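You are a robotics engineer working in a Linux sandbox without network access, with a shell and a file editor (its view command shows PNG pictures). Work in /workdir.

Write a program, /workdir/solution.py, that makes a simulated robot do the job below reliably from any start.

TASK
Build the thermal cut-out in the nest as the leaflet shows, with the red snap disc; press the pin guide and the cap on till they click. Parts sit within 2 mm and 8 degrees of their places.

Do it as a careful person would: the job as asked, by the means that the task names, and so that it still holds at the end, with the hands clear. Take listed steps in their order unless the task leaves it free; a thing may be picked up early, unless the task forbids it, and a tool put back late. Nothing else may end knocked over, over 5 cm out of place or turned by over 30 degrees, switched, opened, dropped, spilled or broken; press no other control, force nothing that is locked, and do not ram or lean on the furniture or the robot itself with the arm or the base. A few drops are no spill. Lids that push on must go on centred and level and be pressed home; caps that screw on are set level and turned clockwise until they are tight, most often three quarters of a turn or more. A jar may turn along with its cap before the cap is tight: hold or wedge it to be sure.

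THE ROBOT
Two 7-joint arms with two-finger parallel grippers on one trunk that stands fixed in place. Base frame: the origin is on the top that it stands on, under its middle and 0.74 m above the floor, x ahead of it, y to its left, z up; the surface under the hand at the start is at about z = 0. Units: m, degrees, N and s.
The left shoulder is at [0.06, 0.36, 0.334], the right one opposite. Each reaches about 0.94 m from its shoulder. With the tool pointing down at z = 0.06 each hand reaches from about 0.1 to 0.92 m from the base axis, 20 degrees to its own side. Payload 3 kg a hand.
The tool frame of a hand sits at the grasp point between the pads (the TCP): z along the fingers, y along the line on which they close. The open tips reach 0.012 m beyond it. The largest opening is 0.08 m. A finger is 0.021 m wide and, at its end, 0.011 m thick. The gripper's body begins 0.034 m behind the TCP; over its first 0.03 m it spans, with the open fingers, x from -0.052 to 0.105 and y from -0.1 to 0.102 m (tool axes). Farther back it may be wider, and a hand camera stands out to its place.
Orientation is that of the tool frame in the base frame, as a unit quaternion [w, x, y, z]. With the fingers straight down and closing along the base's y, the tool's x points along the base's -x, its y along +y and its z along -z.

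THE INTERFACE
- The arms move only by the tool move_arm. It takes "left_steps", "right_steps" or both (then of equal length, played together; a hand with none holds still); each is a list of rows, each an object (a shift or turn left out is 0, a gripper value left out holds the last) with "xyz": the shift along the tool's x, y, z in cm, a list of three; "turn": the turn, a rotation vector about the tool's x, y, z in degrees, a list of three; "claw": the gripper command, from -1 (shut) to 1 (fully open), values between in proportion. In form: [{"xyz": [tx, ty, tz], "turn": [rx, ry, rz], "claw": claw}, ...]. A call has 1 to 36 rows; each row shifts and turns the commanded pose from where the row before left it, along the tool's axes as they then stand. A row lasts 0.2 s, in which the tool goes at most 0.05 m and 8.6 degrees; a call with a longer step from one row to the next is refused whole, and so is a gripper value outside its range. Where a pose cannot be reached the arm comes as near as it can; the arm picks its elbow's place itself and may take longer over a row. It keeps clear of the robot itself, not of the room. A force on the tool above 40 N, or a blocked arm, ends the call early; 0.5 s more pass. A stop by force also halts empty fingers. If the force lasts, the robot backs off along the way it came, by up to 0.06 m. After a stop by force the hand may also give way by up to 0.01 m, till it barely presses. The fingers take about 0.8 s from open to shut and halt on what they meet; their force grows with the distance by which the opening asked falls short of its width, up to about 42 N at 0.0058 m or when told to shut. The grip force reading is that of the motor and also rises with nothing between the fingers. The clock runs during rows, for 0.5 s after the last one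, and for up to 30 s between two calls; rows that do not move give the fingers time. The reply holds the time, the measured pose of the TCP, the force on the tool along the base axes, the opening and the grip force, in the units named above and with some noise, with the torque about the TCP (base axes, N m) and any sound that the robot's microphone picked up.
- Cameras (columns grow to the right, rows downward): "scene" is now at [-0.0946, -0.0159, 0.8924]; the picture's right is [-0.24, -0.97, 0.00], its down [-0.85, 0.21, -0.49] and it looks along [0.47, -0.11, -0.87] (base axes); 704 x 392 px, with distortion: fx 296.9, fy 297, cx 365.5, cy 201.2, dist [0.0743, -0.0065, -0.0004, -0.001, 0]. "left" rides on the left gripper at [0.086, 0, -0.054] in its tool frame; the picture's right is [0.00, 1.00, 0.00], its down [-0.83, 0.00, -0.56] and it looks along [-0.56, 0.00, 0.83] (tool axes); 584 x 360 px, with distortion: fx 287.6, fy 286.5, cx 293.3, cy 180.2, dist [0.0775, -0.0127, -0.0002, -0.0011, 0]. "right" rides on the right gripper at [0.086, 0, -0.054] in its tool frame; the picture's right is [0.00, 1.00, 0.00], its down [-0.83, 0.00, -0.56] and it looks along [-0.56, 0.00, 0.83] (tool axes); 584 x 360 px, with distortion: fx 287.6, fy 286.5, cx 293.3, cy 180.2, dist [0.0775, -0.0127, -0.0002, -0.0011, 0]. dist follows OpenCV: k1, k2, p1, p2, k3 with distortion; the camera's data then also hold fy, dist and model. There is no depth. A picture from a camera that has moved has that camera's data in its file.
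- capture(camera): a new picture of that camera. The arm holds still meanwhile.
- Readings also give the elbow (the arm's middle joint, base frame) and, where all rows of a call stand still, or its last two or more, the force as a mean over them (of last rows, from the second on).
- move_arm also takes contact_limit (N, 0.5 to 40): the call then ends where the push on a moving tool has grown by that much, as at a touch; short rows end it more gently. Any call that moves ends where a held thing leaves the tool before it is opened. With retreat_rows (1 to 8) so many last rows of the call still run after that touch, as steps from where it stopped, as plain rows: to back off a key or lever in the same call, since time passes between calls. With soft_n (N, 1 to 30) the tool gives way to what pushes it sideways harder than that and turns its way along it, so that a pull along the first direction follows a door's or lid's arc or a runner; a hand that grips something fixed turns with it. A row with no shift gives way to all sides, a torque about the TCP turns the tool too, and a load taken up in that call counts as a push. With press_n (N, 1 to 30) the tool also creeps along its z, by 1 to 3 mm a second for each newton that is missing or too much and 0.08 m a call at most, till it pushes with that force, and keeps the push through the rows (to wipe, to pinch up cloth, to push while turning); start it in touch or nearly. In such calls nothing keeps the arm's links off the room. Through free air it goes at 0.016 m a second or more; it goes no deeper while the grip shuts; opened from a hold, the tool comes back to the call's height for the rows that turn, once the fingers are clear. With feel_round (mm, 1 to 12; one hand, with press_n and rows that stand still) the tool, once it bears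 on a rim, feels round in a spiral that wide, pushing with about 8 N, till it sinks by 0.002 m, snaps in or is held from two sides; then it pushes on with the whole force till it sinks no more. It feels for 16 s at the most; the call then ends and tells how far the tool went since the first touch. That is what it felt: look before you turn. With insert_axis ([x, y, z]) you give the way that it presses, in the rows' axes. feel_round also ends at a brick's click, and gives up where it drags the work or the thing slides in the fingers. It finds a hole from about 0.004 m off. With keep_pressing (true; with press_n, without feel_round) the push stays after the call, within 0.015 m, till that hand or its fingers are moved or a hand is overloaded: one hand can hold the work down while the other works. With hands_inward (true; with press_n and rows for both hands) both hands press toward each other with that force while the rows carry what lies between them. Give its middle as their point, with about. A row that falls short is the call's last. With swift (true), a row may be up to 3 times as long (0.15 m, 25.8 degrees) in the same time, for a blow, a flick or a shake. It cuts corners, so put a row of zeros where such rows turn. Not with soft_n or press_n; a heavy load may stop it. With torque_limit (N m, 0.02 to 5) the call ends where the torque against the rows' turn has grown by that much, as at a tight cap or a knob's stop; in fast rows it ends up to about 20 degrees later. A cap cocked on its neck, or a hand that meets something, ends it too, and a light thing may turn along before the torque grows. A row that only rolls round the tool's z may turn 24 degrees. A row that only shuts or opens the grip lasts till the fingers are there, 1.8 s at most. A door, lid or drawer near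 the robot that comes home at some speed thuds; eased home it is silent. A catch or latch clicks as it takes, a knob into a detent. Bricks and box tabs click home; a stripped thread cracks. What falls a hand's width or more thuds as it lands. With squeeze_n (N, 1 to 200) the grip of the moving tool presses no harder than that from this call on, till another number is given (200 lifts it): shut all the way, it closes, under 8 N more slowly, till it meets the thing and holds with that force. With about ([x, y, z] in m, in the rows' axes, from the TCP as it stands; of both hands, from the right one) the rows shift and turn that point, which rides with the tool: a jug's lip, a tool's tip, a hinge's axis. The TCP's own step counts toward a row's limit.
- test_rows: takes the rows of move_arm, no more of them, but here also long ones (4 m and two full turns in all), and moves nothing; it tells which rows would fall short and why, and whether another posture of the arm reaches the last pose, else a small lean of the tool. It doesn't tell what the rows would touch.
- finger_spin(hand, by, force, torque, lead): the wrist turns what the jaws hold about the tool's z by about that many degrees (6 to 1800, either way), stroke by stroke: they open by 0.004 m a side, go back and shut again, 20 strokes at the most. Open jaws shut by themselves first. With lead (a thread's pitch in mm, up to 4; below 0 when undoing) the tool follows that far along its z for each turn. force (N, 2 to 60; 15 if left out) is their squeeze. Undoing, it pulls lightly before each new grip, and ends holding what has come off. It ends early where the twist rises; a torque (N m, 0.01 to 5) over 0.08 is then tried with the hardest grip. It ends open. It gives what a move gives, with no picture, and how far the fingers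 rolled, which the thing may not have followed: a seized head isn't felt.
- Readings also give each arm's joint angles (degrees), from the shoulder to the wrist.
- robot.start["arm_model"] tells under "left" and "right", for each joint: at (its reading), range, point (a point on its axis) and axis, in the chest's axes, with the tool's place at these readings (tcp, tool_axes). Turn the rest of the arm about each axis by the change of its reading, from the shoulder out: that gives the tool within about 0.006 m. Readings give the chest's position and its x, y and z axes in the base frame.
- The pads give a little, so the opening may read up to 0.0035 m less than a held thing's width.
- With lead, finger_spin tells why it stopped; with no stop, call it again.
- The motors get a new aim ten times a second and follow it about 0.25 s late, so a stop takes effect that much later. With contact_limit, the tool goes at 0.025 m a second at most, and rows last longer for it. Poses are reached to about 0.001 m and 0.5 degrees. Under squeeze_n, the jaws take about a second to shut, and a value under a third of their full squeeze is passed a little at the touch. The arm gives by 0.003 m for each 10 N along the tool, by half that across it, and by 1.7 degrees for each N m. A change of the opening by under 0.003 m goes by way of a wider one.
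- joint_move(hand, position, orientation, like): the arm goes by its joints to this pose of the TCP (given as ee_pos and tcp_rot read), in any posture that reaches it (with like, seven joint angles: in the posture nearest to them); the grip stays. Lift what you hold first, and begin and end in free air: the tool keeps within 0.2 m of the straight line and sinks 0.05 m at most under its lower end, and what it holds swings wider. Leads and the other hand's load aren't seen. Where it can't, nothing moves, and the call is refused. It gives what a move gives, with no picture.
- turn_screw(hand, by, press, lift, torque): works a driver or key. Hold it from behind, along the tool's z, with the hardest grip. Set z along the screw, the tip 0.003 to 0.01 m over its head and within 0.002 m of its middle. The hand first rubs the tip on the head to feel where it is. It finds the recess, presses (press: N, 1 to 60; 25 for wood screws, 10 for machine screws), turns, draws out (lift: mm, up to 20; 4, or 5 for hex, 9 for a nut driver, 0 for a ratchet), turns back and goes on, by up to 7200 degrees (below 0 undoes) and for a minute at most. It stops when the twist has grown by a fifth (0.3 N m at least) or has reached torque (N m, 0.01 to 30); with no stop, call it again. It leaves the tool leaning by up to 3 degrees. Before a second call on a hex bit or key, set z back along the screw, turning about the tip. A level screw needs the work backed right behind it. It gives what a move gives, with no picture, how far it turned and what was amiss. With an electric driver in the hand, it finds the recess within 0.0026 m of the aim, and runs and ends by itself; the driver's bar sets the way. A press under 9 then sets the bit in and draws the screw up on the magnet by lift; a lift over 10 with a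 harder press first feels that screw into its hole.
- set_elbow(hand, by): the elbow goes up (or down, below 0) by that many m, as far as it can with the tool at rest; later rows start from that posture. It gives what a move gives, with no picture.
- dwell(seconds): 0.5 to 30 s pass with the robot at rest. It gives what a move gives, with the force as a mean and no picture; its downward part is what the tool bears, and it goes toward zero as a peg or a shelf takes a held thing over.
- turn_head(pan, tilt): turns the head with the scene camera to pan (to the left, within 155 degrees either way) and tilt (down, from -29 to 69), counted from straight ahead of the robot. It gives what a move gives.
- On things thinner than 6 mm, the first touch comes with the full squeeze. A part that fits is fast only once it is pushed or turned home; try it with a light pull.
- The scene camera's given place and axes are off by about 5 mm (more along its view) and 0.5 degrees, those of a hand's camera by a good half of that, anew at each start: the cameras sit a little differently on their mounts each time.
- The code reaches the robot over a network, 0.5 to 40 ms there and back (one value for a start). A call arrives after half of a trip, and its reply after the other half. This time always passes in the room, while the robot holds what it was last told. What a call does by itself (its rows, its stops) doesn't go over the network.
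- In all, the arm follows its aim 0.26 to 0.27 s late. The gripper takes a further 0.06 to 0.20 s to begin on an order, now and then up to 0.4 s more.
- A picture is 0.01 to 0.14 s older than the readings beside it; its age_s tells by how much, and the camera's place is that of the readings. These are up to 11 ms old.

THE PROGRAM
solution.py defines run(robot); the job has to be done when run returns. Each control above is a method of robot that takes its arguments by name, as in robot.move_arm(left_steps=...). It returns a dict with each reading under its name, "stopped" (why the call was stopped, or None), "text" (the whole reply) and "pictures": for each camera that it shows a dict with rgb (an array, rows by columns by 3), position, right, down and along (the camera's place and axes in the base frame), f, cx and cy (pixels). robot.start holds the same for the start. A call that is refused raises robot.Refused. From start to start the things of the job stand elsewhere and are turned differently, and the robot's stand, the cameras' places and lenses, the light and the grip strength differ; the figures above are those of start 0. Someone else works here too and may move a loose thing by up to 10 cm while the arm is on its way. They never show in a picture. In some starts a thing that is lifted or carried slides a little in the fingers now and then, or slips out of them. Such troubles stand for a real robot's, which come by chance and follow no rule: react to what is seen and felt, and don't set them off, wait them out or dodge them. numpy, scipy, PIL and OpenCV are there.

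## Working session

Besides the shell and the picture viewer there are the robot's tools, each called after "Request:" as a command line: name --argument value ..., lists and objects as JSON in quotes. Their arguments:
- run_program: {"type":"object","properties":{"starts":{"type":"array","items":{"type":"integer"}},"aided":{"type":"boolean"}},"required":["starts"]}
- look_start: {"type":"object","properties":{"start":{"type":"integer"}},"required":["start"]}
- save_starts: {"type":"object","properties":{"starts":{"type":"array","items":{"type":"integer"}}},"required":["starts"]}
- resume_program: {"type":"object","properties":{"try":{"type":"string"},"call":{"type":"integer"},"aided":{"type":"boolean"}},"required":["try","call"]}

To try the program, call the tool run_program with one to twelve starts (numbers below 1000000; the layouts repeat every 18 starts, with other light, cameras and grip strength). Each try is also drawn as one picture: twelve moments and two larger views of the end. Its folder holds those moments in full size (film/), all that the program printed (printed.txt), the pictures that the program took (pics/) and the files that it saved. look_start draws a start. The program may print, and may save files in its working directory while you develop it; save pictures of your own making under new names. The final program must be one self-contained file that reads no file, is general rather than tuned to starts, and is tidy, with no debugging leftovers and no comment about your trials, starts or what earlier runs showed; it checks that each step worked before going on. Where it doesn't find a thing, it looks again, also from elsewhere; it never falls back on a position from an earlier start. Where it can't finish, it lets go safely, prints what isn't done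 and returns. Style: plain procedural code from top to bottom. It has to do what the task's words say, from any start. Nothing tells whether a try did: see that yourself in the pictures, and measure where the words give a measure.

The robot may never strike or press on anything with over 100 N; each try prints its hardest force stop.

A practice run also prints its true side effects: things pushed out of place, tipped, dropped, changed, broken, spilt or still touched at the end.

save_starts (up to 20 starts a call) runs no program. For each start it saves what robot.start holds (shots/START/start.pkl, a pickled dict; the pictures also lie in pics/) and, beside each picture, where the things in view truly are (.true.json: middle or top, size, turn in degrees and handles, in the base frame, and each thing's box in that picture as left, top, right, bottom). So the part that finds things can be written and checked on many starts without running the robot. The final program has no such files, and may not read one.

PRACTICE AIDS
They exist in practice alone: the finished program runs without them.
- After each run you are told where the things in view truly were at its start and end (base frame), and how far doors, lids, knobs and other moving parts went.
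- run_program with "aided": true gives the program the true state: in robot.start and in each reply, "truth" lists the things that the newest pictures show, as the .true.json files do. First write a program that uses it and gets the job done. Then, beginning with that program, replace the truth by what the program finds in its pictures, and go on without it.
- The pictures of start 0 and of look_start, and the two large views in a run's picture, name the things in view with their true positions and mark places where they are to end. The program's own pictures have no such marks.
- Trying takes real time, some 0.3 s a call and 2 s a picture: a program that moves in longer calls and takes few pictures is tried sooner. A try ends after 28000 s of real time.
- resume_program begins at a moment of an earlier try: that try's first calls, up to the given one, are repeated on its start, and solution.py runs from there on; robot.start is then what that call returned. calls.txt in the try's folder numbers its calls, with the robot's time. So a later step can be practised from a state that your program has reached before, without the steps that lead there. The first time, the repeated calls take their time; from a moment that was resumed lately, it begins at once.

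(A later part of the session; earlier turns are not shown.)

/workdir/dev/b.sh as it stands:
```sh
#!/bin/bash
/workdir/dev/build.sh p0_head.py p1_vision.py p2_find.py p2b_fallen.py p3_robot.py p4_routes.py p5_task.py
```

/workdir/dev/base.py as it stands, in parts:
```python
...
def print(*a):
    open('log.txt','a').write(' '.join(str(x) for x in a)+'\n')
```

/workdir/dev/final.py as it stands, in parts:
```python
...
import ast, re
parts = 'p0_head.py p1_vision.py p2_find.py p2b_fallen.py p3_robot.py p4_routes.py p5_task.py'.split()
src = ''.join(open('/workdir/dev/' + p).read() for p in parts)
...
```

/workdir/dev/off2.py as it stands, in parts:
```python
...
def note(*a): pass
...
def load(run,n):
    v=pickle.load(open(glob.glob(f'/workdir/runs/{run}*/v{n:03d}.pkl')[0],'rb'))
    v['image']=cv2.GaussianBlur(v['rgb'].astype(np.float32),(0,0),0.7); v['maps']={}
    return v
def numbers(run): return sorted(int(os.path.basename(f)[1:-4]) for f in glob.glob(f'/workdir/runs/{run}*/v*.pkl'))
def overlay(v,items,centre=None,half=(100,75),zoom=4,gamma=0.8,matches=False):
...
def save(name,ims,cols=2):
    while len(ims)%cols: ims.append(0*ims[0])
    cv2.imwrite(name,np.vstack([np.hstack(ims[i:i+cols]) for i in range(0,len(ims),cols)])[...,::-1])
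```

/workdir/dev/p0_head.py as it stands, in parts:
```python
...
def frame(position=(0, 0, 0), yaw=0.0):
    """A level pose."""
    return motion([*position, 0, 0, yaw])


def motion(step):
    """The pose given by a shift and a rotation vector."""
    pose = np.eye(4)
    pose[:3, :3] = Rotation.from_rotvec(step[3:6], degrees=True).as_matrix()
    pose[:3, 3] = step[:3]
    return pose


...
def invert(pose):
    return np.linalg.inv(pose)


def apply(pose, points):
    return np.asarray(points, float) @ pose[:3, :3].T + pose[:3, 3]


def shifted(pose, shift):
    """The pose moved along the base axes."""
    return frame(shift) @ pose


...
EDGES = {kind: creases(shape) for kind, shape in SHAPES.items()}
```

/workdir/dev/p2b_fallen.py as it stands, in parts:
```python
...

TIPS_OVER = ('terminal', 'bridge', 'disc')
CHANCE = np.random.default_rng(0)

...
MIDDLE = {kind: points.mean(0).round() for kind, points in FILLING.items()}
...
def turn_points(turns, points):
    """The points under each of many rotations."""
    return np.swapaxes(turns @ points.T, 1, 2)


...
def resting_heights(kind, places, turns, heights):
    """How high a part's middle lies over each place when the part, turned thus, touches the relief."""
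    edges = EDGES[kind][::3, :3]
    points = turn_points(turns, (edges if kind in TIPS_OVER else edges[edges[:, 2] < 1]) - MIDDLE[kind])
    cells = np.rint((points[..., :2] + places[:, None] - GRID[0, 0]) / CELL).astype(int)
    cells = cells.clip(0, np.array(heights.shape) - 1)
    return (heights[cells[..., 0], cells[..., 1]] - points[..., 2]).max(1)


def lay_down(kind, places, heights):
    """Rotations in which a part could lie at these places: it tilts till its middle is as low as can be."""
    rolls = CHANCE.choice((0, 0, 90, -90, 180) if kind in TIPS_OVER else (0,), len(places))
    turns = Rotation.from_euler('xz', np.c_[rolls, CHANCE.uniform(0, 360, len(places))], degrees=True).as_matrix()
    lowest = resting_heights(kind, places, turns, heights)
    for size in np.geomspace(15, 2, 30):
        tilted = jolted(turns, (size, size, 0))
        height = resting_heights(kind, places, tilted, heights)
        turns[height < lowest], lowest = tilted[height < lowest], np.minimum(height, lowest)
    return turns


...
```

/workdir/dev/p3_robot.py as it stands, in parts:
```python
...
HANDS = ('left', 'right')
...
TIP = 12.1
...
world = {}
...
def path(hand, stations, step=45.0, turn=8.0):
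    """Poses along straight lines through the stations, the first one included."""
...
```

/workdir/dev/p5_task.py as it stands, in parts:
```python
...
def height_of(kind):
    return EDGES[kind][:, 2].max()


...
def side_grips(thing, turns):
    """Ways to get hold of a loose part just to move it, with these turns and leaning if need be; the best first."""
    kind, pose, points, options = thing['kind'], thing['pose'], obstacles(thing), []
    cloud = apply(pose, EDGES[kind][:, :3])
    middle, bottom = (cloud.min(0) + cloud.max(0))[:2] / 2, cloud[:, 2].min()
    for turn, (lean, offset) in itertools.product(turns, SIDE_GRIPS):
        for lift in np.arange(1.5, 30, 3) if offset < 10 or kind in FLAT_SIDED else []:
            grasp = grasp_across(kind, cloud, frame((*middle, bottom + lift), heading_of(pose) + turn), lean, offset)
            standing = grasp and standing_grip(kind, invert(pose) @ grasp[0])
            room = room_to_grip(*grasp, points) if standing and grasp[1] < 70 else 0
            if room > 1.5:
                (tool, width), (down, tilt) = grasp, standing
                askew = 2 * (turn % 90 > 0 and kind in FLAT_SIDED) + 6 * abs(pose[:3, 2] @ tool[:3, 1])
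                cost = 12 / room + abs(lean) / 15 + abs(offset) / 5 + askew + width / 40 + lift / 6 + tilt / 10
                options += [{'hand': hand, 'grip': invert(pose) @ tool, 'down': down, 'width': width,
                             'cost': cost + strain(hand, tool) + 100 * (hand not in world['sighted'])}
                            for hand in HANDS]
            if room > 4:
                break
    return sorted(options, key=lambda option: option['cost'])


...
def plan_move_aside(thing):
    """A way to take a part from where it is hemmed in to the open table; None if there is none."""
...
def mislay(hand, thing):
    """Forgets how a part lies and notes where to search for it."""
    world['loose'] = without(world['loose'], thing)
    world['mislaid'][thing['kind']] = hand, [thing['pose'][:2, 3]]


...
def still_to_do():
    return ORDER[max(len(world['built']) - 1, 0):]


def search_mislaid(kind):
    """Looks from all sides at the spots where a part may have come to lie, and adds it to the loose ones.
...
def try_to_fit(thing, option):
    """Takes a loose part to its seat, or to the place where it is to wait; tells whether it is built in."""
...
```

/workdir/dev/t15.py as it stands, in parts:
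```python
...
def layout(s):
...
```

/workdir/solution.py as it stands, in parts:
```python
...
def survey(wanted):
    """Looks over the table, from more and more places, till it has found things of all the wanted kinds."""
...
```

```bash
cd /workdir; cat > dev/t38.py <<'EOF'
import sys; sys.path.insert(0,'/workdir/dev')
import off2
from t15 import *
loose,nest,leaf=layout(13)
def rest(kind,pose):
    return shifted(pose,(0,0,-apply(pose,EDGES[kind][:,:3])[:,2].min()))
for kind in ('guide','body','cap','disc','terminal','bridge'):
  for name,rv in (('over',(180,0,0)),('side',(90,0,0)),('end',(0,90,0)),('tilted',(150,0,0))):
    pose=rest(kind,frame((330,120,0),20)@motion([0,0,0,*rv]))
    t={'kind':kind,'pose':pose}
    world.update(loose=[t],built=[{'kind':'nest','pose':nest}],leaflet=leaf,clutter=np.zeros((0,2)),failed=[],sighted=HANDS)
    t0=time.time(); S=side_grips(t,range(0,360,15)); out=[]
    for o in S[:4]:
        tool=pose@o['grip']; res=o['down']@invert(o['grip'])
        out.append('%s c%.1f w%.0f lean %.0f>%.0f tipz %.0f rest %.0f'%(o['hand'][0],o['cost'],o['width'],np.degrees(np.arcsin(tool[2,0])),np.degrees(np.arcsin(o['down'][2,0])),apply(tool,(0,0,TIP))[2],np.degrees(np.arccos(res[2,2].clip(-1,1)))))
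    print(kind,name,len(S),'%.0fs'%(time.time()-t0),' | '.join(out),flush=True)
EOF
python3 dev/t38.py
```

```text
guide over 826 1s r c13.7 w40 lean -22>58 tipz 5 rest 100 | r c13.8 w40 lean -33>57 tipz 7 rest 90 | r c13.9 w40 lean -30>60 tipz 6 rest 90 | r c14.0 w40 lean -22>58 tipz 5 rest 100
guide side 266 3s r c6.7 w46 lean -12>48 tipz 10 rest 30 | r c6.8 w46 lean -33>47 tipz 7 rest 10 | r c7.1 w46 lean -33>47 tipz 7 rest 10 | r c7.3 w46 lean -30>40 tipz 6 rest 20
guide end 234 3s r c5.8 w40 lean -33>47 tipz 7 rest 10 | l c6.0 w40 lean -33>47 tipz 7 rest 10 | r c6.1 w40 lean -33>47 tipz 7 rest 10 | l c6.3 w40 lean -33>47 tipz 7 rest 10
guide tilted 720 2s r c11.9 w46 lean -12>48 tipz 4 rest 90 | r c13.5 w46 lean -22>38 tipz 5 rest 90 | l c13.7 w46 lean 20>-30 tipz 5 rest 100 | r c14.1 w46 lean -22>38 tipz 5 rest 90
body over 446 2s r c12.7 w40 lean -22>68 tipz 5 rest 90 | r c13.0 w40 lean -22>68 tipz 5 rest 90 | l c13.2 w40 lean -22>68 tipz 5 rest 90 | r c13.3 w40 lean -30>60 tipz 6 rest 90
body side 294 3s r c6.9 w68 lean -12>48 tipz 7 rest 30 | r c7.0 w68 lean -22>48 tipz 5 rest 20 | r c7.3 w68 lean -33>47 tipz 7 rest 10 | r c7.4 w68 lean -30>50 tipz 6 rest 10
body end 284 3s r c5.7 w40 lean -22>48 tipz 5 rest 20 | r c5.8 w40 lean -33>47 tipz 7 rest 10 | r c5.9 w40 lean -30>50 tipz 6 rest 10 | l c5.9 w40 lean -33>47 tipz 7 rest 10
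body tilted 456 3s r c12.4 w68 lean -12>48 tipz 4 rest 90 | r c14.1 w68 lean -22>38 tipz 5 rest 90 | l c14.2 w68 lean 20>-30 tipz 5 rest 100 | r c14.7 w68 lean -22>38 tipz 5 rest 90
cap over 668 1s r c13.7 w41 lean -33>57 tipz 7 rest 90 | r c13.8 w41 lean -33>57 tipz 7 rest 90 | r c13.8 w41 lean -33>57 tipz 7 rest 90 | r c13.9 w41 lean -33>57 tipz 7 rest 90
cap side 144 1s r c6.6 w41 lean -12>48 tipz 10 rest 30 | r c6.7 w41 lean -33>47 tipz 7 rest 10 | r c7.0 w41 lean -33>47 tipz 7 rest 10 | r c7.2 w41 lean -30>40 tipz 6 rest 20
cap end 162 1s r c5.8 w41 lean -33>47 tipz 7 rest 10 | l c6.0 w41 lean -33>47 tipz 7 rest 10 | r c6.1 w41 lean -33>47 tipz 7 rest 10 | l c6.3 w41 lean -33>47 tipz 7 rest 10
cap tilted 436 1s r c11.7 w41 lean -0>50 tipz 1 rest 100 | r c11.7 w41 lean -12>48 tipz 4 rest 90 | r c12.5 w42 lean -12>47 tipz 4 rest 90 | r c12.6 w42 lean -12>47 tipz 4 rest 90
disc over 328 1s r c20.0 w30 lean 45>-35 tipz 12 rest 100 | r c20.1 w30 lean 45>-35 tipz 12 rest 100 | r c20.2 w30 lean 45>-35 tipz 12 rest 100 | l c20.3 w30 lean 45>-35 tipz 12 rest 100
disc side 140 1s r c6.4 w30 lean -33>47 tipz 7 rest 10 | r c6.7 w30 lean -33>47 tipz 7 rest 10 | r c6.8 w30 lean -12>48 tipz 13 rest 30 | r c6.9 w30 lean -30>40 tipz 6 rest 20
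disc end 162 1s r c5.5 w30 lean -33>47 tipz 7 rest 10 | l c5.8 w30 lean -33>47 tipz 7 rest 10 | r c5.8 w30 lean -33>47 tipz 7 rest 10 | r c6.0 w30 lean -30>40 tipz 6 rest 20
disc tilted 292 1s r c11.5 w30 lean -12>48 tipz 4 rest 90 | r c12.2 w31 lean -12>47 tipz 4 rest 90 | r c12.3 w31 lean -12>47 tipz 4 rest 90 | r c13.0 w31 lean -22>38 tipz 5 rest 90
terminal over 818 1s r c13.6 w12 lean -30>50 tipz 6 rest 100 | l c14.0 w12 lean -30>50 tipz 6 rest 100 | r c14.1 w12 lean -33>47 tipz 7 rest 100 | r c14.2 w12 lean -30>50 tipz 6 rest 100
terminal side 148 1s r c6.2 w24 lean -12>48 tipz 10 rest 30 | r c6.2 w24 lean -33>47 tipz 7 rest 10 | r c6.5 w24 lean -33>47 tipz 7 rest 10 | r c6.7 w24 lean -30>40 tipz 6 rest 20
terminal end 190 2s r c5.1 w12 lean -33>47 tipz 7 rest 10 | l c5.3 w12 lean -33>47 tipz 7 rest 10 | r c5.4 w12 lean -33>47 tipz 7 rest 10 | l c5.5 w12 lean -33>47 tipz 7 rest 10
terminal tilted 522 1s r c12.3 w24 lean -12>38 tipz 4 rest 100 | r c13.0 w24 lean -22>38 tipz 5 rest 90 | l c13.1 w24 lean 20>-30 tipz 5 rest 100 | r c13.5 w24 lean -22>38 tipz 5 rest 90
bridge over 816 1s r c13.5 w10 lean -30>50 tipz 6 rest 100 | r c13.6 w18 lean -30>50 tipz 6 rest 100 | r c13.6 w10 lean -33>57 tipz 7 rest 90 | r c13.7 w18 lean -33>57 tipz 7 rest 90
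bridge side 90 1s r c6.9 w32 lean -30>40 tipz 6 rest 20 | r c7.2 w32 lean -22>38 tipz 5 rest 30 | r c7.9 w31 lean -22>37 tipz 5 rest 30 | r c7.9 w32 lean -22>38 tipz 5 rest 30
bridge end 186 2s r c5.0 w10 lean -33>47 tipz 7 rest 10 | l c5.2 w10 lean -33>47 tipz 7 rest 10 | r c5.3 w10 lean -33>47 tipz 7 rest 10 | l c5.5 w10 lean -33>47 tipz 7 rest 10
bridge tilted 468 1s r c12.2 w33 lean -12>47 tipz 4 rest 90 | r c12.4 w33 lean -12>47 tipz 4 rest 90 | r c12.5 w32 lean -12>38 tipz 4 rest 100 | r c13.1 w33 lean -22>38 tipz 5 rest 90
```

```bash
cd /workdir/dev; cat > ed51.py <<'EOF'
def sub(f, a, b):
    s = open(f).read()
    assert s.count(a) == 1, (f, a, s.count(a))
    open(f, 'w').write(s.replace(a, b))
sub('p2b_fallen.py', "TIPS_OVER = ('terminal', 'bridge', 'disc')\n", "")
sub('p2b_fallen.py', """    edges = EDGES[kind][::3, :3]
    points = turn_points(turns, (edges if kind in TIPS_OVER else edges[edges[:, 2] < 1]) - MIDDLE[kind])
""", """    points = turn_points(turns, EDGES[kind][::3, :3] - MIDDLE[kind])
""")
sub('p2b_fallen.py', """    rolls = CHANCE.choice((0, 0, 90, -90, 180) if kind in TIPS_OVER else (0,), len(places))
""", """    rolls = CHANCE.choice((0, 0, 90, -90, 180), len(places))
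""")
sub('p5_task.py', "lift / 6 + tilt / 10", "lift / 6 + tilt / 5")
EOF
python3 ed51.py
cat > over_dev.py <<'EOF'


_fit_part, _find_fallen = fit_part, find_fallen
OVER = ('body', 'guide', 'cap')


def true_tilt(kind):
    return [t['tilt'] for t in DEV.get('truth', []) if NAMES.get(t['name']) == kind]


def find_fallen(views, kind, spot, things):
    pose, score = _find_fallen(views, kind, spot, things)
    note('   RECOVER truth', [(t['centre'], t['yaw'], t['tilt']) for t in DEV.get('truth', []) if NAMES.get(t['name']) == kind])
    return pose, score


def fit_part(kind):
    if kind in OVER:
        if not any(t['kind'] == kind for t in world['loose']):
            world['loose'] = survey(still_to_do() + ['spare disc'])
        flip, edges = motion([0, 0, height_of(kind), 180, 0, 0]), EDGES[kind]
        hand = 'left'
        for stage in range(5):
            thing = next((t for t in world['loose'] if t['kind'] == kind), None)
            if thing:
                mislay(hand, thing)
            search_mislaid(kind)
            thing = next((t for t in world['loose'] if t['kind'] == kind), None)
            tilt = true_tilt(kind)
            note('STAGE', kind, stage, tilt)
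            if thing is None:
                continue
            if tilt and tilt[0] > 150:
                mislay(hand, thing)
                break
            if kind == 'cap' and tilt and tilt[0] < 20 and thing['pose'][2, 2] < 0:
                thing['pose'] = thing['pose'] @ flip
            thing['pose'] = thing['pose'] @ flip
            EDGES[kind] = np.c_[apply(invert(flip), edges[:, :3]), edges[:, 3:]]
            option = plan_move_aside(thing)
            if option:
                hand = option['hand']
                try_to_fit(thing, option)
            EDGES[kind] = edges
        note('TURNED OVER', kind)
    return _fit_part(kind)
EOF
cat > bo.sh <<'EOF'
#!/bin/bash
cd /workdir/dev; ./b.sh; cat over_dev.py >> ../solution.py; python3 -m py_compile ../solution.py
EOF
chmod +x bo.sh; ./bo.sh
```

```text
(no output)
```

Request:
run_program --starts '[2,15]' --aided true

```text
start 2: the program ran to its end; ended at 1883 s after 1344 calls; force stops 0; side effects: none; picture: runs/051_start2/film.png
truly, at the start (base frame, m): ceramic body middle [0.164, 0.045, 0.012], turned 0.0 degrees; terminal block middle [0.348, -0.129, 0.007], turned 21.0 degrees; terminal block middle [0.419, -0.055, 0.007], turned -55.0 degrees; contact bridge middle [0.455, -0.112, 0.007], turned -20.0 degrees; red snap disc middle [0.346, 0.174, 0.004], turned 21.0 degrees; pin guide middle [0.178, 0.127, 0.006], turned -85.0 degrees; sensing cap middle [0.415, -0.167, 0.006], turned -8.0 degrees; leaflet middle [0.62, 0.094, 0.133], turned -91.0 degrees; thumb nut middle [0.44, 0.46, 0.008], turned 90.0 degrees; blue snap disc middle [0.42, 0.02, 0.004], turned 90.0 degrees; thumb nut middle [0.38, 0.46, 0.008], turned 90.0 degrees; brass spacer middle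 [0.44, 0.53, 0.006], turned -90.0 degrees
truly, at the end (base frame, m): ceramic body middle [0.3, 0.06, 0.028], turned -90.0 degrees; terminal block middle [0.301, 0.082, 0.029], turned 90.0 degrees; pin guide middle [0.3, 0.06, 0.04], turned 90.0 degrees; sensing cap middle [0.3, 0.06, 0.048], turned 119.0 degrees; dial thermometer middle [0.308, 0.52, 0.041], turned -90.0 degrees; cartridge heater middle [0.308, 0.458, 0.03], turned -90.0 degrees; thumb nut middle [0.38, 0.46, 0.008], turned 90.0 degrees; thumb nut middle [0.44, 0.46, 0.008], turned 90.0 degrees; cartridge heater middle [0.308, 0.582, 0.03], turned -90.0 degrees; brass spacer middle [0.38, 0.53, 0.006], turned -90.0 degrees; brass spacer middle [0.44, 0.53, 0.006], turned -90.0 degrees; ceramic stand-off middle [0.38, 0.595, 0.01], turned -90.0 degrees; sample switch middle [0.252, 0.586, 0.022], turned -90.0 degrees; ceramic stand-off middle [0.44, 0.595, 0.01], turned -90.0 degrees
The cut-out is built.

start 15: the program ran to its end; ended at 1739 s after 1394 calls; force stops 0; side effects: none; picture: runs/051_start15/film.png
truly, at the start (base frame, m): ceramic body middle [0.282, 0.283, 0.012], turned -37.0 degrees; terminal block middle [0.279, -0.012, 0.007], turned 152.0 degrees; terminal block middle [0.217, -0.05, 0.007], turned -36.0 degrees; red snap disc middle [0.195, 0.099, 0.004], turned -111.0 degrees; pin guide middle [0.479, 0.082, 0.006], turned -179.0 degrees; sensing cap middle [0.415, -0.172, 0.006], turned -42.0 degrees; thumb nut middle [0.44, 0.51, 0.008], turned 90.0 degrees; thumb nut middle [0.38, 0.51, 0.008], turned 90.0 degrees; brass spacer middle [0.44, 0.58, 0.006], turned -90.0 degrees; leaflet middle [0.626, 0.049, 0.133], turned -92.0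 degrees; cartridge heater middle [0.308, 0.508, 0.03], turned -90.0 degrees; dial thermometer middle [0.308, 0.57, 0.041], turned -90.0 degrees; brass spacer middle [0.38, 0.58, 0.006], turned -90.0 degrees; ceramic stand-off middle [0.44, 0.645, 0.01], turned -90.0 degrees; ceramic stand-off middle [0.38, 0.645, 0.01], turned -90.0 degrees; cartridge heater middle [0.308, 0.632, 0.03], turned -90.0 degrees
truly, at the end (base frame, m): ceramic body middle [0.3, 0.109, 0.028], turned 90.0 degrees; contact bridge middle [0.3, 0.109, 0.035], turned 90.0 degrees; red snap disc middle [0.195, 0.099, 0.004], turned -111.0 degrees; pin guide middle [0.379, -0.03, 0.006], turned -140.0 degrees; sensing cap middle [0.415, -0.172, 0.006], turned -42.0 degrees; dial thermometer middle [0.308, 0.57, 0.041], turned -90.0 degrees; cartridge heater middle [0.308, 0.508, 0.03], turned -90.0 degrees; thumb nut middle [0.38, 0.51, 0.008], turned 90.0 degrees; thumb nut middle [0.44, 0.51, 0.008], turned 90.0 degrees; brass spacer middle [0.38, 0.58, 0.006], turned -90.0 degrees; cartridge heater middle [0.308, 0.632, 0.03], turned -90.0 degrees; sample switch middle [0.252, 0.592, 0.022], turned -90.0 degrees; brass spacer middle [0.44, 0.58, 0.006], turned -90.0 degrees; sample switch middle [0.252, 0.636, 0.022], turned -90.0 degrees; ceramic stand-off middle [0.38, 0.645, 0.01], turned -90.0 degrees; ceramic stand-off middle [0.44, 0.645, 0.01], turned -90.0 degrees
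The body has slipped from the fingers.
The guide has slipped from the fingers.
Not done: the guide could not be fitted. Still to be fitted: guide, disc, cap.
```

```bash
cd /workdir; for s in 2 15; do echo == $s; grep -E "STAGE|TURNED|RECOVER|plan|gripped|set down|LOST|placed|pressed|sound" runs/051_start$s/log.txt | grep -v "terminal\|bridge" | cut -c1-170 | sed 's/  */ /g' | head -130; done
```

```text
== 2
[110 162s 104w] RECOVER truth [([0.164, 0.045, 0.012], 0.0, 0)]
[110 162s 104w] RECOVER body [163.17 44.25] 4 [163.28 45.01 0.37 -0.35 0.57] [ 0.01 -0.01 1. ] 0.70
[110 162s 104w] STAGE body 0 [0]
[116 184s 113w] plan aside body right [165.8 44.99 15.41 179.65 12. ] to [240. -59.75 0. 99.65 0. ] cost 23.25
[128 204s 119w] gripped body opening 39.80 [ 0.23 -0.31 -0.34 -0.27 -0.17 0.02]
[132 214s 124w] set down body [ 4.21 0.47 -2.03 -0.07 0.17 -0.29]
[151 236s 146w] RECOVER truth [([0.248, -0.107, 0.012], -81.0, 0)]
[151 236s 146w] RECOVER body [240. -59.75] 4 [ 248. -107.5 0.19 99.13 0.3 ] [-0.01 -0. 1. ] 0.67
[151 236s 146w] STAGE body 1 [0]
[158 258s 155w] plan aside body left [ 247.28 -103.02 16.46 -80.87 22. ] to [200. -39.75 0. -0.87 0. ] cost 22.04
[167 272s 159w] gripped body opening 39.60 [ 0.21 0.04 0.2 0.14 -0.4 -0.07]
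[171 282s 163w] set down body [ 4.04 -0.11 -1.13 -0.12 -0.02 0.02]
[191 307s 185w] RECOVER truth [([0.224, -0.033, 0.012], 180.0, 170)]
[191 307s 185w] RECOVER body [200. -39.75] 4 [225.22 -31.71 22.78 -0.16 10.82] [ 0.1 -0.16 -0.98] 0.76
[191 307s 185w] STAGE body 2 [170]
[191 307s 185w] TURNED OVER body
[208 339s 207w] RECOVER truth [([0.224, -0.033, 0.012], 180.0, 170)]
[208 339s 207w] RECOVER body [225.22 -31.71] 4 [225.7 -31.86 21.99 179.47 8.37] [-0.11 0.1 -0.99] 0.74
[216 354s 217w] plan aside body left [220.84 -32.63 16.37 -0.53 22. ] to [340. -59.75 0. 79.47 0. ] cost 22.58
[225 368s 220w] not gripped body [-11.02 -0.08 -29.77 0.09 0.21 -0.2 ]
[243 390s 241w] RECOVER truth [([0.224, -0.033, 0.012], 180.0, 170)]
[243 390s 241w] RECOVER body [225.7 -31.86] 4 [225.59 -31.79 22.44 179.97 9.42] [-0.12 0.11 -0.99] 0.81
[257 420s 255w] plan aside body right [220.7 -32.73 16.35 -0.03 22. ] to [200. 0.25 0. -80.03 0. ] cost 23.18
[273 444s 261w] gripped body opening 40.90 [-0.28 -0.07 -0.16 0.15 0.21 0.18]
[277 454s 266w] set down body [ 0.41 -0.05 0.44 -0.23 0.03 0. ]
[290 478s 273w] plan body right [200. 0.25 20.1 99.97 0. ] cost 1.18
[316 508s 308w] RECOVER truth [([0.205, -0.055, 0.012], -98.0, 170)]
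[316 508s 308w] RECOVER body [200. 0.25] 4 [206.16 -56.14 21.62 -96.85 7.82] [ 0.09 -0.1 -0.99] 0.59
[322 534s 317w] plan aside body left [205.89 -51.25 16.28 -97.39 22. ] to [ 240. -139.75 0. -17.39 0. ] cost 22.06
[331 550s 322w] gripped body opening 41.10 [ 0.38 -0.73 0.25 -0.06 -0.3 -0.02]
[335 560s 326w] set down body [ 0.29 -0.68 -0.48 0.21 -0.32 0.33]
[339 562s 327w] plan body left [ 240. -139.75 20.1 162.61 0. ] cost 0.99
[365 596s 358w] RECOVER truth [([0.196, -0.117, 0.012], -33.0, 170)]
[365 596s 358w] RECOVER body [ 240. -139.75] 4 [ 198.16 -116.21 22.9 147.41 10.94] [-0.11 0.15 -0.98] 0.76
[367 596s 364w] plan aside body left [ 193.34 -114.69 16.25 -33.58 22. ] to [220. -39.75 0. 66.42 0. ] cost 22.68
[377 626s 368w] gripped body opening 40.90 [-0.23 -0.11 0.47 0.27 0.13 -0.01]
[381 636s 372w] set down body [ 0.79 1.17 -0.53 -0.06 -0. -0.13]
[385 639s 374w] plan body left [ 220. -39.75 20.1 -113.58 0. ] cost 0.44
[451 659s 406w] RECOVER truth [([0.198, 0.035, 0.012], -126.0, 0)]
[451 659s 406w] RECOVER body [220. -39.75] 4 [ 197.89 36.13 0.3 -125.7 0.74] [-0. -0.01 1. ] 0.68
[455 676s 409w] plan body right [197.89 36.13 20.1 54.3 0. ] cost 1.24
[470 691s 415w] gripped body opening 39.50 [ 0.38 -0.12 -0.3 0.31 0.16 0.25]
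[484 706s 422w] placed body [299.15 59.95 16. -90.12 0. ] [ 0.41 -0.4 0. 0. 0. -0.07] 0.75
[625 848s 491w] RECOVER truth [([0.178, 0.127, 0.006], -85.0, 0)]
[625 848s 491w] RECOVER guide [177.81 127.22] 4 [177.81 127.38 0.35 -85.57 0.93] [-0. -0.02 1. ] 0.71
[625 848s 491w] STAGE guide 0 [0]
[637 865s 501w] plan aside guide right [178.16 122.86 16.46 94.43 22. ] to [320. -79.75 0. -35.57 0. ] cost 24.13
[647 882s 506w] gripped guide opening 38.80 [-0.32 -0.05 -0.45 -0.11 0.14 0.16]
[651 895s 511w] set down guide [ 0.17 -0.24 0.03 0.13 0.37 0.25]
[671 921s 531w] RECOVER truth [([0.343, -0.096, 0.006], -36.0, 180)]
[671 921s 531w] RECOVER guide [320. -79.75] 4 [343.27 -96.1 12.61 -35.86 0.33] [ 0. -0. -1.] 0.70
[671 921s 531w] STAGE guide 1 [180]
[671 921s 531w] TURNED OVER guide
[688 952s 552w] RECOVER truth [([0.343, -0.096, 0.006], -36.0, 180)]
[688 952s 552w] RECOVER guide [343.27 -96.1 ] 4 [343.08 -95.97 12.7 -36.43 0.62] [-0. 0.01 -1. ] 0.72
[690 952s 558w] plan aside guide right [ 338.31 -102.45 17.09 53.57 33. ] to [ 240. -79.75 0. -166.43 0. ] cost 22.63
[699 979s 563w] gripped guide opening 45.70 [-0.15 -0.14 -0.62 0.21 0.17 0.11]
[703 988s 569w] set down guide [ 4.67 0.95 -2.5 -0.44 -0.17 0.19]
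[716 1010s 577w] plan guide left [ 240. -79.75 15.6 -166.43 0. ] cost 0.80
[742 1040s 603w] RECOVER truth [([0.239, -0.088, 0.02], 12.0, 90)]
[742 1040s 603w] RECOVER guide [240. -79.75] 4 [ 237.19 -81.5 19.93 -157.9 89.58] [-0. -1. 0.01] 0.70
[744 1040s 610w] plan aside guide left [240.01 -94.93 17.09 101.84 33. ] to [320. -79.75 0. -68.16 0. ] cost 8.21
[755 1075s 617w] gripped guide opening 45.90 [-0.4 -0.3 0.25 0.37 -0.18 -0.38]
[759 1086s 622w] set down guide [-0.07 -0.11 0.43 0.02 0.51 0.14]
[765 1094s 624w] plan guide right [320. -79.75 15.6 111.84 0. ] cost 0.63
[784 1114s 631w] gripped guide opening 39.00 [ 0.11 0.15 -0.6 -0.12 0.22 -0. ]
[795 1126s 637w] sound: heard snap
[805 1138s 641w] pressed guide right 15 [-0.15 -0.81 0.1 0.04 -0.32 -0.22] [0.6, -3.4, 13.1] True
[809 1142s 643w] placed guide [299.63 60.91 34. -90.3 0. ] [-1.07 0.27 0. 0. 0. -0.06] 0.75
[811 1142s 644w] plan disc right [345.97 173.9 17.1 105. 0. ] cost 0.63
[833 1162s 651w] gripped disc opening 28.60 [ 0.53 0.19 -0.9 0.32 0.04 0.21]
[848 1178s 658w] placed disc [298.92 59.79 42. -0.26 0. ] [-0.7 -1.24 0. 0. 0. -0. ] 0.86
[867 1201s 674w] RECOVER truth [([0.415, -0.167, 0.006], -8.0, 0)]
[867 1201s 674w] RECOVER cap [ 415.37 -166.85] 4 [ 415.53 -166.87 0.45 50.92 1.26] [-0.02 -0.01 1. ] 0.63
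[867 1201s 674w] STAGE cap 0 [0]
[887 1220s 689w] plan aside cap right [ 409.25 -161.77 17.09 -39.08 33. ] to [ 380. -139.75 0. 50.92 0. ] cost 22.94
[895 1232s 692w] gripped cap opening 40.10 [ 0.05 -0.23 -0.64 0.17 0.11 -0.41]
[899 1240s 696w] set down cap [-0.66 -0.4 -0.3 0.5 -0. -0. ]
[919 1266s 715w] RECOVER truth [([0.374, -0.137, 0.021], 51.0, 90)]
[919 1266s 715w] RECOVER cap [ 380. -139.75] 4 [ 359.96 -125.96 20.87 130.78 88.53] [ 0.12 -0.99 -0.03] 0.26
[919 1266s 715w] STAGE cap 1 [90]
[936 1293s 733w] RECOVER truth [([0.374, -0.137, 0.021], 51.0, 90)]
[936 1293s 733w] RECOVER cap [ 380. -139.75] 4 [ 369.33 -133.46 20.55 133.91 89.07] [0.15 0.99 0.02] 0.49
[936 1293s 733w] STAGE cap 2 [90]
[947 1323s 748w] plan aside cap left [ 367.29 -131.79 17.05 -39.76 33. ] to [ 380. -139.75 0. 50.24 0. ] cost 6.66
[959 1341s 754w] gripped cap opening 40.60 [ 0.2 0.1 -0.31 -0.06 -0.08 0.15]
[963 1350s 761w] set down cap [ 0.28 -0.65 0.61 -0.07 0.04 -0.07]
[982 1373s 779w] RECOVER truth [([0.379, -0.14, 0.006], 117.0, 180)]
[982 1373s 779w] RECOVER cap [ 380. -139.75] 4 [ 379.22 -139.24 13.2 44.26 3.36] [ 0.04 -0.04 -1. ] 0.67
[982 1373s 779w] STAGE cap 3 [180]
[982 1373s 779w] TURNED OVER cap
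[999 1400s 798w] RECOVER truth [([0.379, -0.14, 0.006], 117.0, 180)]
[999 1400s 798w] RECOVER cap [ 379.22 -139.24] 4 [ 379.27 -139.57 12.54 16.82 1.32] [ 0.02 -0.01 -1. ] 0.77
[1004 1414s 807w] plan aside cap left [ 384.7 -133.74 17.09 -133.18 33. ] to [ 260. -139.75 0. 16.82 0. ] cost 22.42
[1014 1434s 812w] gripped cap opening 39.00 [-0.26 0.39 -0.43 0.42 -0.12 -0.01]
[1018 1444s 816w] set down cap [ 1.92 -1.23 -0.56 0.01 -0.01 0.13]
[1025 1456s 821w] plan cap left [ 260. -139.75 15.1 -118.18 0. ] cost 0.49
[1051 1484s 848w] RECOVER truth [([0.267, -0.14, 0.021], 78.0, 90)]
[1051 1484s 848w] RECOVER cap [ 260. -139.75] 4 [ 272.59 -141.83 20.77 171.55 89.11] [-0.3 -0.95 -0.02] 0.47
[1053 1484s 858w] plan aside cap left [ 258.88 -139.06 17.09 -11.56 33. ] to [320. -79.75 0. 78.44 0. ] cost 6.89
[1065 1520s 863w] gripped cap opening 39.90 [-0.33 -0.41 0.8 -0.16 -0.03 0.1 ]
[1069 1529s 867w] set down cap [-0.11 -0.08 -0.56 0.25 -0.25 -0.11]
[1076 1538s 871w] plan cap right [320. -79.75 15.1 93.44 0. ] cost 0.41
[1099 1562s 881w] gripped cap opening 39.90 [ 0.41 -0.35 0.8 0.25 -0.07 0.04]
[1178 1640s 938w] set down cap [-0.53 0.3 0.4 0.24 0.09 -0.12]
[1184 1647s 943w] plan cap left [ 320.33 -78.42 15.1 -101.56 0. ] cost 0.49
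[1210 1674s 970w] RECOVER truth [([0.32, -0.079, 0.006], 54.0, 180)]
[1210 1674s 970w] RECOVER cap [320.33 -78.42] 4 [320.02 -79.45 12.48 -12.12 1.13] [-0.02 0.01 -1. ] 0.75
[1218 1696s 984w] plan aside cap right [314.69 -85.41 17.09 47.88 33. ] to [ 380. -119.75 0. -12.12 0. ] cost 22.55
[1228 1710s 992w] gripped cap opening 38.60 [-0.35 0.21 -0.37 0.23 -0.2 -0.08]
[1232 1722s 1000w] set down cap [ 1.88 -0.14 -1.51 -0.01 0.16 -0.08]
[1245 1742s 1011w] plan cap left [ 380. -119.75 15.1 -102.12 0. ] cost 0.45
[1271 1771s 1036w] RECOVER truth [([0.379, -0.111, 0.02], 16.0, 90)]
[1271 1771s 1036w] RECOVER cap [ 380. -119.75] 4 [ 380.6 -117. 20.73 -80.09 89.13] [ 0.21 -0.98 -0.02] 0.54
[1276 1790s 1047w] plan aside cap right [ 377.09 -103.03 17.1 104.17 45. ] to [320. -79.75 0. 14.17 0. ] cost 8.91
[1284 1805s 1053w] gripped cap opening 39.90 [-0.23 -0.47 -0.66 -0.25 -0.02 -0.18]
[1288 1814s 1059w] set down cap [-1.09 -0.16 0.49 -0.05 0.13 0.05]
[1295 1825s 1065w] plan cap left [ 320. -79.75 15.1 -120.83 0. ] cost 0.57
[1311 1842s 1072w] gripped cap opening 39.70 [ 0.04 0.07 -0.1 0.27 -0.24 -0.16]
[1338 1875s 1089w] sound: heard snap
[1338 1875s 1089w] pressed cap right 15 [-0.06 -0.05 0.2 0.16 0.02 0.27] [0.3, -2.4, 12.6] True
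[1342 1879s 1091w] placed cap [299.85 61.42 42. 30.15 0. ] [ 1.28 2.02 0. 0. 0. -0. ] 0.76
== 15
[152 156s 109w] RECOVER truth [([0.282, 0.283, 0.012], -37.0, 0)]
[152 156s 109w] RECOVER body [281.03 282.62] 4 [281.64 283.07 0.41 143.69 1.19] [-0. -0.02 1. ] 0.64
[152 156s 109w] STAGE body 0 [0]
[157 176s 116w] plan aside body right [285.29 280.39 16.46 143.69 22. ] to [ 360. -89.95 0. -116.31 0. ] cost 22.81
[173 197s 122w] gripped body opening 39.70 [ 0.29 0.37 0.28 -0.23 -0.13 -0.06]
[177 208s 127w] set down body [ 5.13 0.26 -1.89 0.13 0.26 0.04]
[196 230s 148w] RECOVER truth [([0.362, -0.067, 0.012], 68.0, 170)]
[196 230s 148w] RECOVER body [360. -89.95] 4 [ 360.82 -65.06 22.76 -110.26 10.61] [-0.11 0.15 -0.98] 0.80
[196 230s 148w] STAGE body 1 [170]
[196 230s 148w] TURNED OVER body
[213 263s 169w] RECOVER truth [([0.362, -0.067, 0.012], 68.0, 170)]
[213 263s 169w] RECOVER body [360.82 -65.06] 4 [360.54 -65.6 22.32 68.69 9.52] [ 0.1 -0.13 -0.99] 0.66
[215 263s 174w] plan aside body right [359.83 -70.53 16.26 67.92 22. ] to [360. -69.95 0. 147.92 0. ] cost 22.10
[226 293s 178w] gripped body opening 41.10 [-0.09 -0.39 -0.87 -0.22 -0.04 0.49]
[230 303s 183w] set down body [ 0.46 -2.11 0.38 -0.38 -0.14 -0.06]
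[234 306s 184w] plan body right [360. -69.95 20.1 147.92 0. ] cost 0.91
[260 334s 210w] RECOVER truth [([0.397, -0.1, 0.012], 131.0, 170)]
[260 334s 210w] RECOVER body [360. -69.95] 4 [ 398.94 -100.1 22.44 -47.86 9.79] [ 0.1 -0.13 -0.99] 0.67
[264 352s 217w] plan aside body left [394.83 -97.27 16.26 -48.67 22. ] to [ 380. -89.95 0. -128.67 0. ] cost 22.44
[275 368s 222w] gripped body opening 40.60 [-0.3 -0.04 -0.36 0.11 -0.44 0.05]
[279 378s 226w] set down body [ 0.14 0.49 -0.05 0.33 -0.01 -0.27]
[285 388s 230w] plan body right [380. -89.95 20.1 51.33 0. ] cost 0.78
[311 419s 259w] RECOVER truth [([0.42, -0.054, 0.012], 26.0, 170)]
[311 419s 259w] RECOVER body [380. -89.95] 4 [418.9 -55.54 22.41 27.05 9.54] [-0.15 0.07 -0.99] 0.64
[313 419s 266w] plan aside body right [413.67 -57.59 16.91 27.05 30. ] to [380. -49.95 0. 77.05 0. ] cost 22.68
[322 452s 270w] gripped body opening 40.60 [-0.19 0.02 -0.46 0.06 0.23 -0.27]
[326 460s 274w] set down body [14.52 2.02 -6.51 0.13 0.26 0.05]
[330 463s 275w] plan body right [380. -49.95 20.1 77.05 0. ] cost 0.60
[356 494s 308w] RECOVER truth [([0.373, -0.11, 0.012], 84.0, 170)]
[356 494s 308w] RECOVER body [380. -49.95] 4 [ 374.35 -111.81 22.41 84.22 9.75] [-0.1 0.14 -0.99] 0.71
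[367 527s 320w] plan aside body left [ 373.66 -106.89 16.27 -96.57 22. ] to [ 360. -109.95 0. 3.43 0. ] cost 22.08
[378 546s 324w] gripped body opening 40.70 [-0.11 0.05 0.01 0.43 0.16 -0.21]
[382 557s 328w] set down body [ 0.02 1.13 0.88 0. -0.34 0.08]
[389 569s 332w] plan body right [ 360. -109.95 20.1 3.43 0. ] cost 1.11
[415 601s 361w] RECOVER truth [([0.412, -0.116, 0.012], -18.0, 170)]
[415 601s 361w] RECOVER body [ 360. -109.95] 4 [ 410.96 -117.09 23.18 162.88 11.46] [ 0.14 -0.14 -0.98] 0.73
[419 621s 370w] plan aside body left [ 414.48 -107.75 16.19 -108.27 22. ] to [380. -89.95 0. -68.27 0. ] cost 24.54
[429 637s 374w] gripped body opening 67.30 [-0.52 -0.25 0.74 0.19 -0.08 0.1 ]
[432 643s 375w] LOST body [ 410.96 -117.09 23.18 162.88 11.46] [ 385.3 -82. 49. -136.17 58.53]
[449 661s 395w] RECOVER truth [([0.421, -0.104, 0.012], -17.0, 170)]
[449 661s 395w] RECOVER body [398.13 -99.55] 4 [ 422.26 -103.41 22.11 164.73 8.8 ] [-0.1 0.12 -0.99] 0.69
[454 685s 406w] plan aside body right [ 419.26 -112.83 16.33 74.06 22. ] to [380. -9.95 0. -15.94 0. ] cost 23.83
[466 702s 410w] gripped body opening 67.10 [ 0.02 -0.13 0.24 0.1 -0.17 -0.05]
[470 710s 414w] set down body [-0.09 0.05 -0.5 -0.12 -0.27 0.09]
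[474 713s 415w] plan body right [380. -9.95 20.1 164.06 0. ] cost 1.00
[500 748s 449w] RECOVER truth [([0.377, -0.019, 0.02], -9.0, 90)]
[500 748s 449w] RECOVER body [380. -9.95] 4 [378.85 -8.03 20.38 132.76 88.9 ] [ 0.02 -1. 0.02] 0.56
[511 778s 460w] plan aside body right [376.38 -24.77 17.08 81.62 33. ] to [340. -69.95 0. 171.62 0. ] cost 7.06
[520 796s 464w] gripped body opening 67.20 [-0.56 0.3 -0.62 0.11 -0.12 0.22]
[524 804s 467w] set down body [ 0.76 0.59 -0.06 -0.2 0.06 0.25]
[528 807s 468w] plan body right [340. -69.95 20.1 171.62 0. ] cost 1.06
[543 825s 475w] gripped body opening 39.00 [-0.02 -0.07 0.3 -0.34 0.14 0.08]
[554 836s 480w] set down body [-0.06 -0.37 -5.1 0.24 0.1 0.43]
[561 846s 483w] plan body right [338.91 -73.27 20.1 82.28 0. ] cost 1.94
[580 866s 490w] gripped body opening 45.70 [ 0.15 0.07 -0.4 0.09 0.08 -0.06]
[599 888s 501w] placed body [300.41 109.15 16. -89.91 0. ] [ 0.25 0.63 0. 0. 0. -0.1 ] 0.73
[738 1054s 578w] RECOVER truth [([0.479, 0.082, 0.006], -179.0, 0)]
[738 1054s 578w] RECOVER guide [478.35 82.28] 4 [478.67 82.11 0.09 179.88 0.18] [ 0. -0. 1.] 0.70
[738 1054s 578w] STAGE guide 0 [0]
[740 1054s 585w] plan aside guide left [474.13 82.12 16.46 -0.12 22. ] to [380. -9.95 0. -80.12 0. ] cost 23.96
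[750 1081s 590w] gripped guide opening 38.90 [-0.32 -0.42 0.2 -0.16 0.1 0.5 ]
[754 1091s 595w] set down guide [-0.1 0.23 -0.2 -0.25 0.14 0.09]
[773 1113s 614w] RECOVER truth [([0.385, -0.035, 0.006], -78.0, 180)]
[773 1113s 614w] RECOVER guide [380. -9.95] 4 [385.1 -35.55 12.71 101.16 0.66] [ 0.01 -0.01 -1. ] 0.68
[773 1113s 614w] STAGE guide 1 [180]
[773 1113s 614w] TURNED OVER guide
[790 1143s 632w] RECOVER truth [([0.385, -0.035, 0.006], -78.0, 180)]
[790 1143s 632w] RECOVER guide [385.1 -35.55] 4 [385.22 -35.26 12.88 102.07 1.18] [-0.02 0. -1. ] 0.64
[794 1158s 639w] plan aside guide right [377.28 -36.88 17.09 12.07 33. ] to [340. -89.95 0. 52.07 0. ] cost 23.83
[805 1174s 643w] gripped guide opening 45.40 [ 0.16 -0.33 -0.59 -0.46 0.02 0.12]
[808 1179s 645w] LOST guide [385.22 -35.26 12.88 102.07 1.18] [364.7 -53. 74.5 50.61 7.46]
[953 1181s 664w] RECOVER guide [374.96 -44.13] 0 False False 0
[1004 1195s 672w] no plan guide 0
[1101 1344s 783w] RECOVER truth [([0.383, -0.031, 0.006], -80.0, 180)]
[1101 1344s 783w] RECOVER guide [374.96 -44.13] 4 [383.25 -31.38 13.03 -79.78 1.66] [ 0.02 -0.02 -1. ] 0.63
[1103 1344s 789w] plan aside guide right [383.95 -35.78 16.46 100.2 22. ] to [340. -89.95 0. 0.2 0. ] cost 23.64
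[1111 1370s 793w] gripped guide opening 38.90 [-0.07 -0.24 -0.33 0.45 -0.14 0.11]
[1115 1380s 797w] set down guide [ 0.19 -1.54 -0.41 -0.31 0.16 0.1 ]
[1119 1383s 798w] plan guide right [340. -89.95 15.6 0.2 0. ] cost 1.11
[1145 1418s 824w] RECOVER truth [([0.343, -0.087, 0.023], 5.0, 90)]
[1145 1418s 824w] RECOVER guide [340. -89.95] 4 [337.04 -87.79 23.2 173.38 88.52] [ 0.15 -0.99 -0.03] 0.39
[1149 1435s 832w] plan aside guide left [ 352.57 -86.89 17.04 -176.64 33. ] to [280. -49.95 0. -36.64 0. ] cost 7.51
[1160 1455s 839w] gripped guide opening 39.20 [-0.09 -0.1 -0.01 0.08 -0.13 0.11]
[1172 1468s 846w] set down guide [ 0.32 1.39 0.43 -0.1 0.11 0.08]
[1179 1479s 849w] plan guide right [280. -49.95 15.6 143.36 0. ] cost 0.82
[1192 1494s 854w] not gripped guide [ 1.47 0.48 -4.5 -0.25 -0.03 -0.18]
[1195 1494s 855w] plan guide right [281.73 -48.93 15.6 -37.63 0. ] cost 1.45
[1210 1512s 861w] not gripped guide [-0.59 0.48 -4.7 -0.19 -0.18 0.21]
[1216 1521s 867w] plan aside guide left [ 283.04 -48.59 13.6 -130.03 0. ] to [340. -89.95 0. -40.03 0. ] cost 1.95
[1236 1541s 875w] gripped guide opening 38.90 [ 0. -0.23 -0.1 -0.15 0.31 0.07]
[1239 1547s 877w] set down guide [-1.1 -0.77 0. -0.15 0.31 0.07]
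[1245 1554s 879w] plan guide right [340. -89.95 15.6 139.97 0. ] cost 0.86
[1252 1560s 882w] plan guide right [338.61 -90.9 15.6 -51.18 0. ] cost 1.49
[1266 1576s 888w] not gripped guide [ 0.03 1.11 -4.6 0.1 -0.05 0.01]
[1272 1585s 894w] plan aside guide left [338.67 -90.54 13.6 -49.69 0. ] to [340. -89.95 0. -99.69 0. ] cost 2.00
[1290 1603s 901w] not gripped guide [-1.58 0.47 -6.5 0.05 0.1 -0.15]
[1293 1604s 907w] plan aside guide left [ 338.44 -91.05 13.6 -141.59 0. ] to [280. -49.95 0. -51.59 0. ] cost 2.05
[1303 1622s 916w] plan aside guide right [338.76 -91.13 13.6 141.1 0. ] to [380. -29.95 0. -88.9 0. ] cost 1.99
[1312 1636s 926w] plan aside guide left [ 338.59 -91.63 13.6 -117.21 0. ] to [280. -49.95 0. -77.21 0. ] cost 1.89
[1321 1650s 936w] plan aside guide right [338.81 -91.18 13.6 140.37 0. ] to [380. -29.95 0. -89.63 0. ] cost 1.99
[1328 1656s 944w] plan aside guide right [338.54 -91.35 13.6 40.65 0. ] to [380. -29.95 0. -49.35 0. ] cost 2.12
[1348 1680s 956w] gripped guide opening 38.80 [-0.54 0.28 1.2 0.11 0.04 0.16]
[1351 1686s 960w] set down guide [ 0.19 1.16 0.8 -0.21 -0.08 -0.06]
[1355 1689s 961w] plan guide right [380. -29.95 15.6 130.65 0. ] cost 0.78
[1362 1694s 966w] plan guide right [378.37 -29.7 15.6 -37.72 0. ] cost 1.38
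[1369 1702s 977w] plan aside guide right [378.68 -29.67 13.6 129.86 0. ] to [ 380. -29.95 0. -100.14 0. ] cost 1.90
[1378 1722s 989w] plan aside guide left [378.5 -29.66 13.6 -59.75 0. ] to [ 320. -69.95 0. -109.75 0. ] cost 1.88
[1391 1734s 996w] not gripped guide [ 0.85 0.71 -6.4 0.04 -0.16 0.44]
```

```bash
cd /workdir; cat > dev/t39.py <<'EOF'
import sys; sys.path.insert(0,'/workdir/dev')
from t36 import *
ims=[]
for run,last,c in (('051_start2',999,(379,-140,6)),('051_start2',1051,(267,-140,20)),('049_start181',640,(251,14,52)),('045_start180',485,(414,-1,6))):
    for n in [n for n in numbers(run) if n<=last][-4:]:
        ims.append(overlay(load(run,n),[],centre=c,half=(60,50),zoom=3,gamma=1))
save('m1.png',ims,4)
EOF
python3 dev/t39.py
```

```text
(no output)
```

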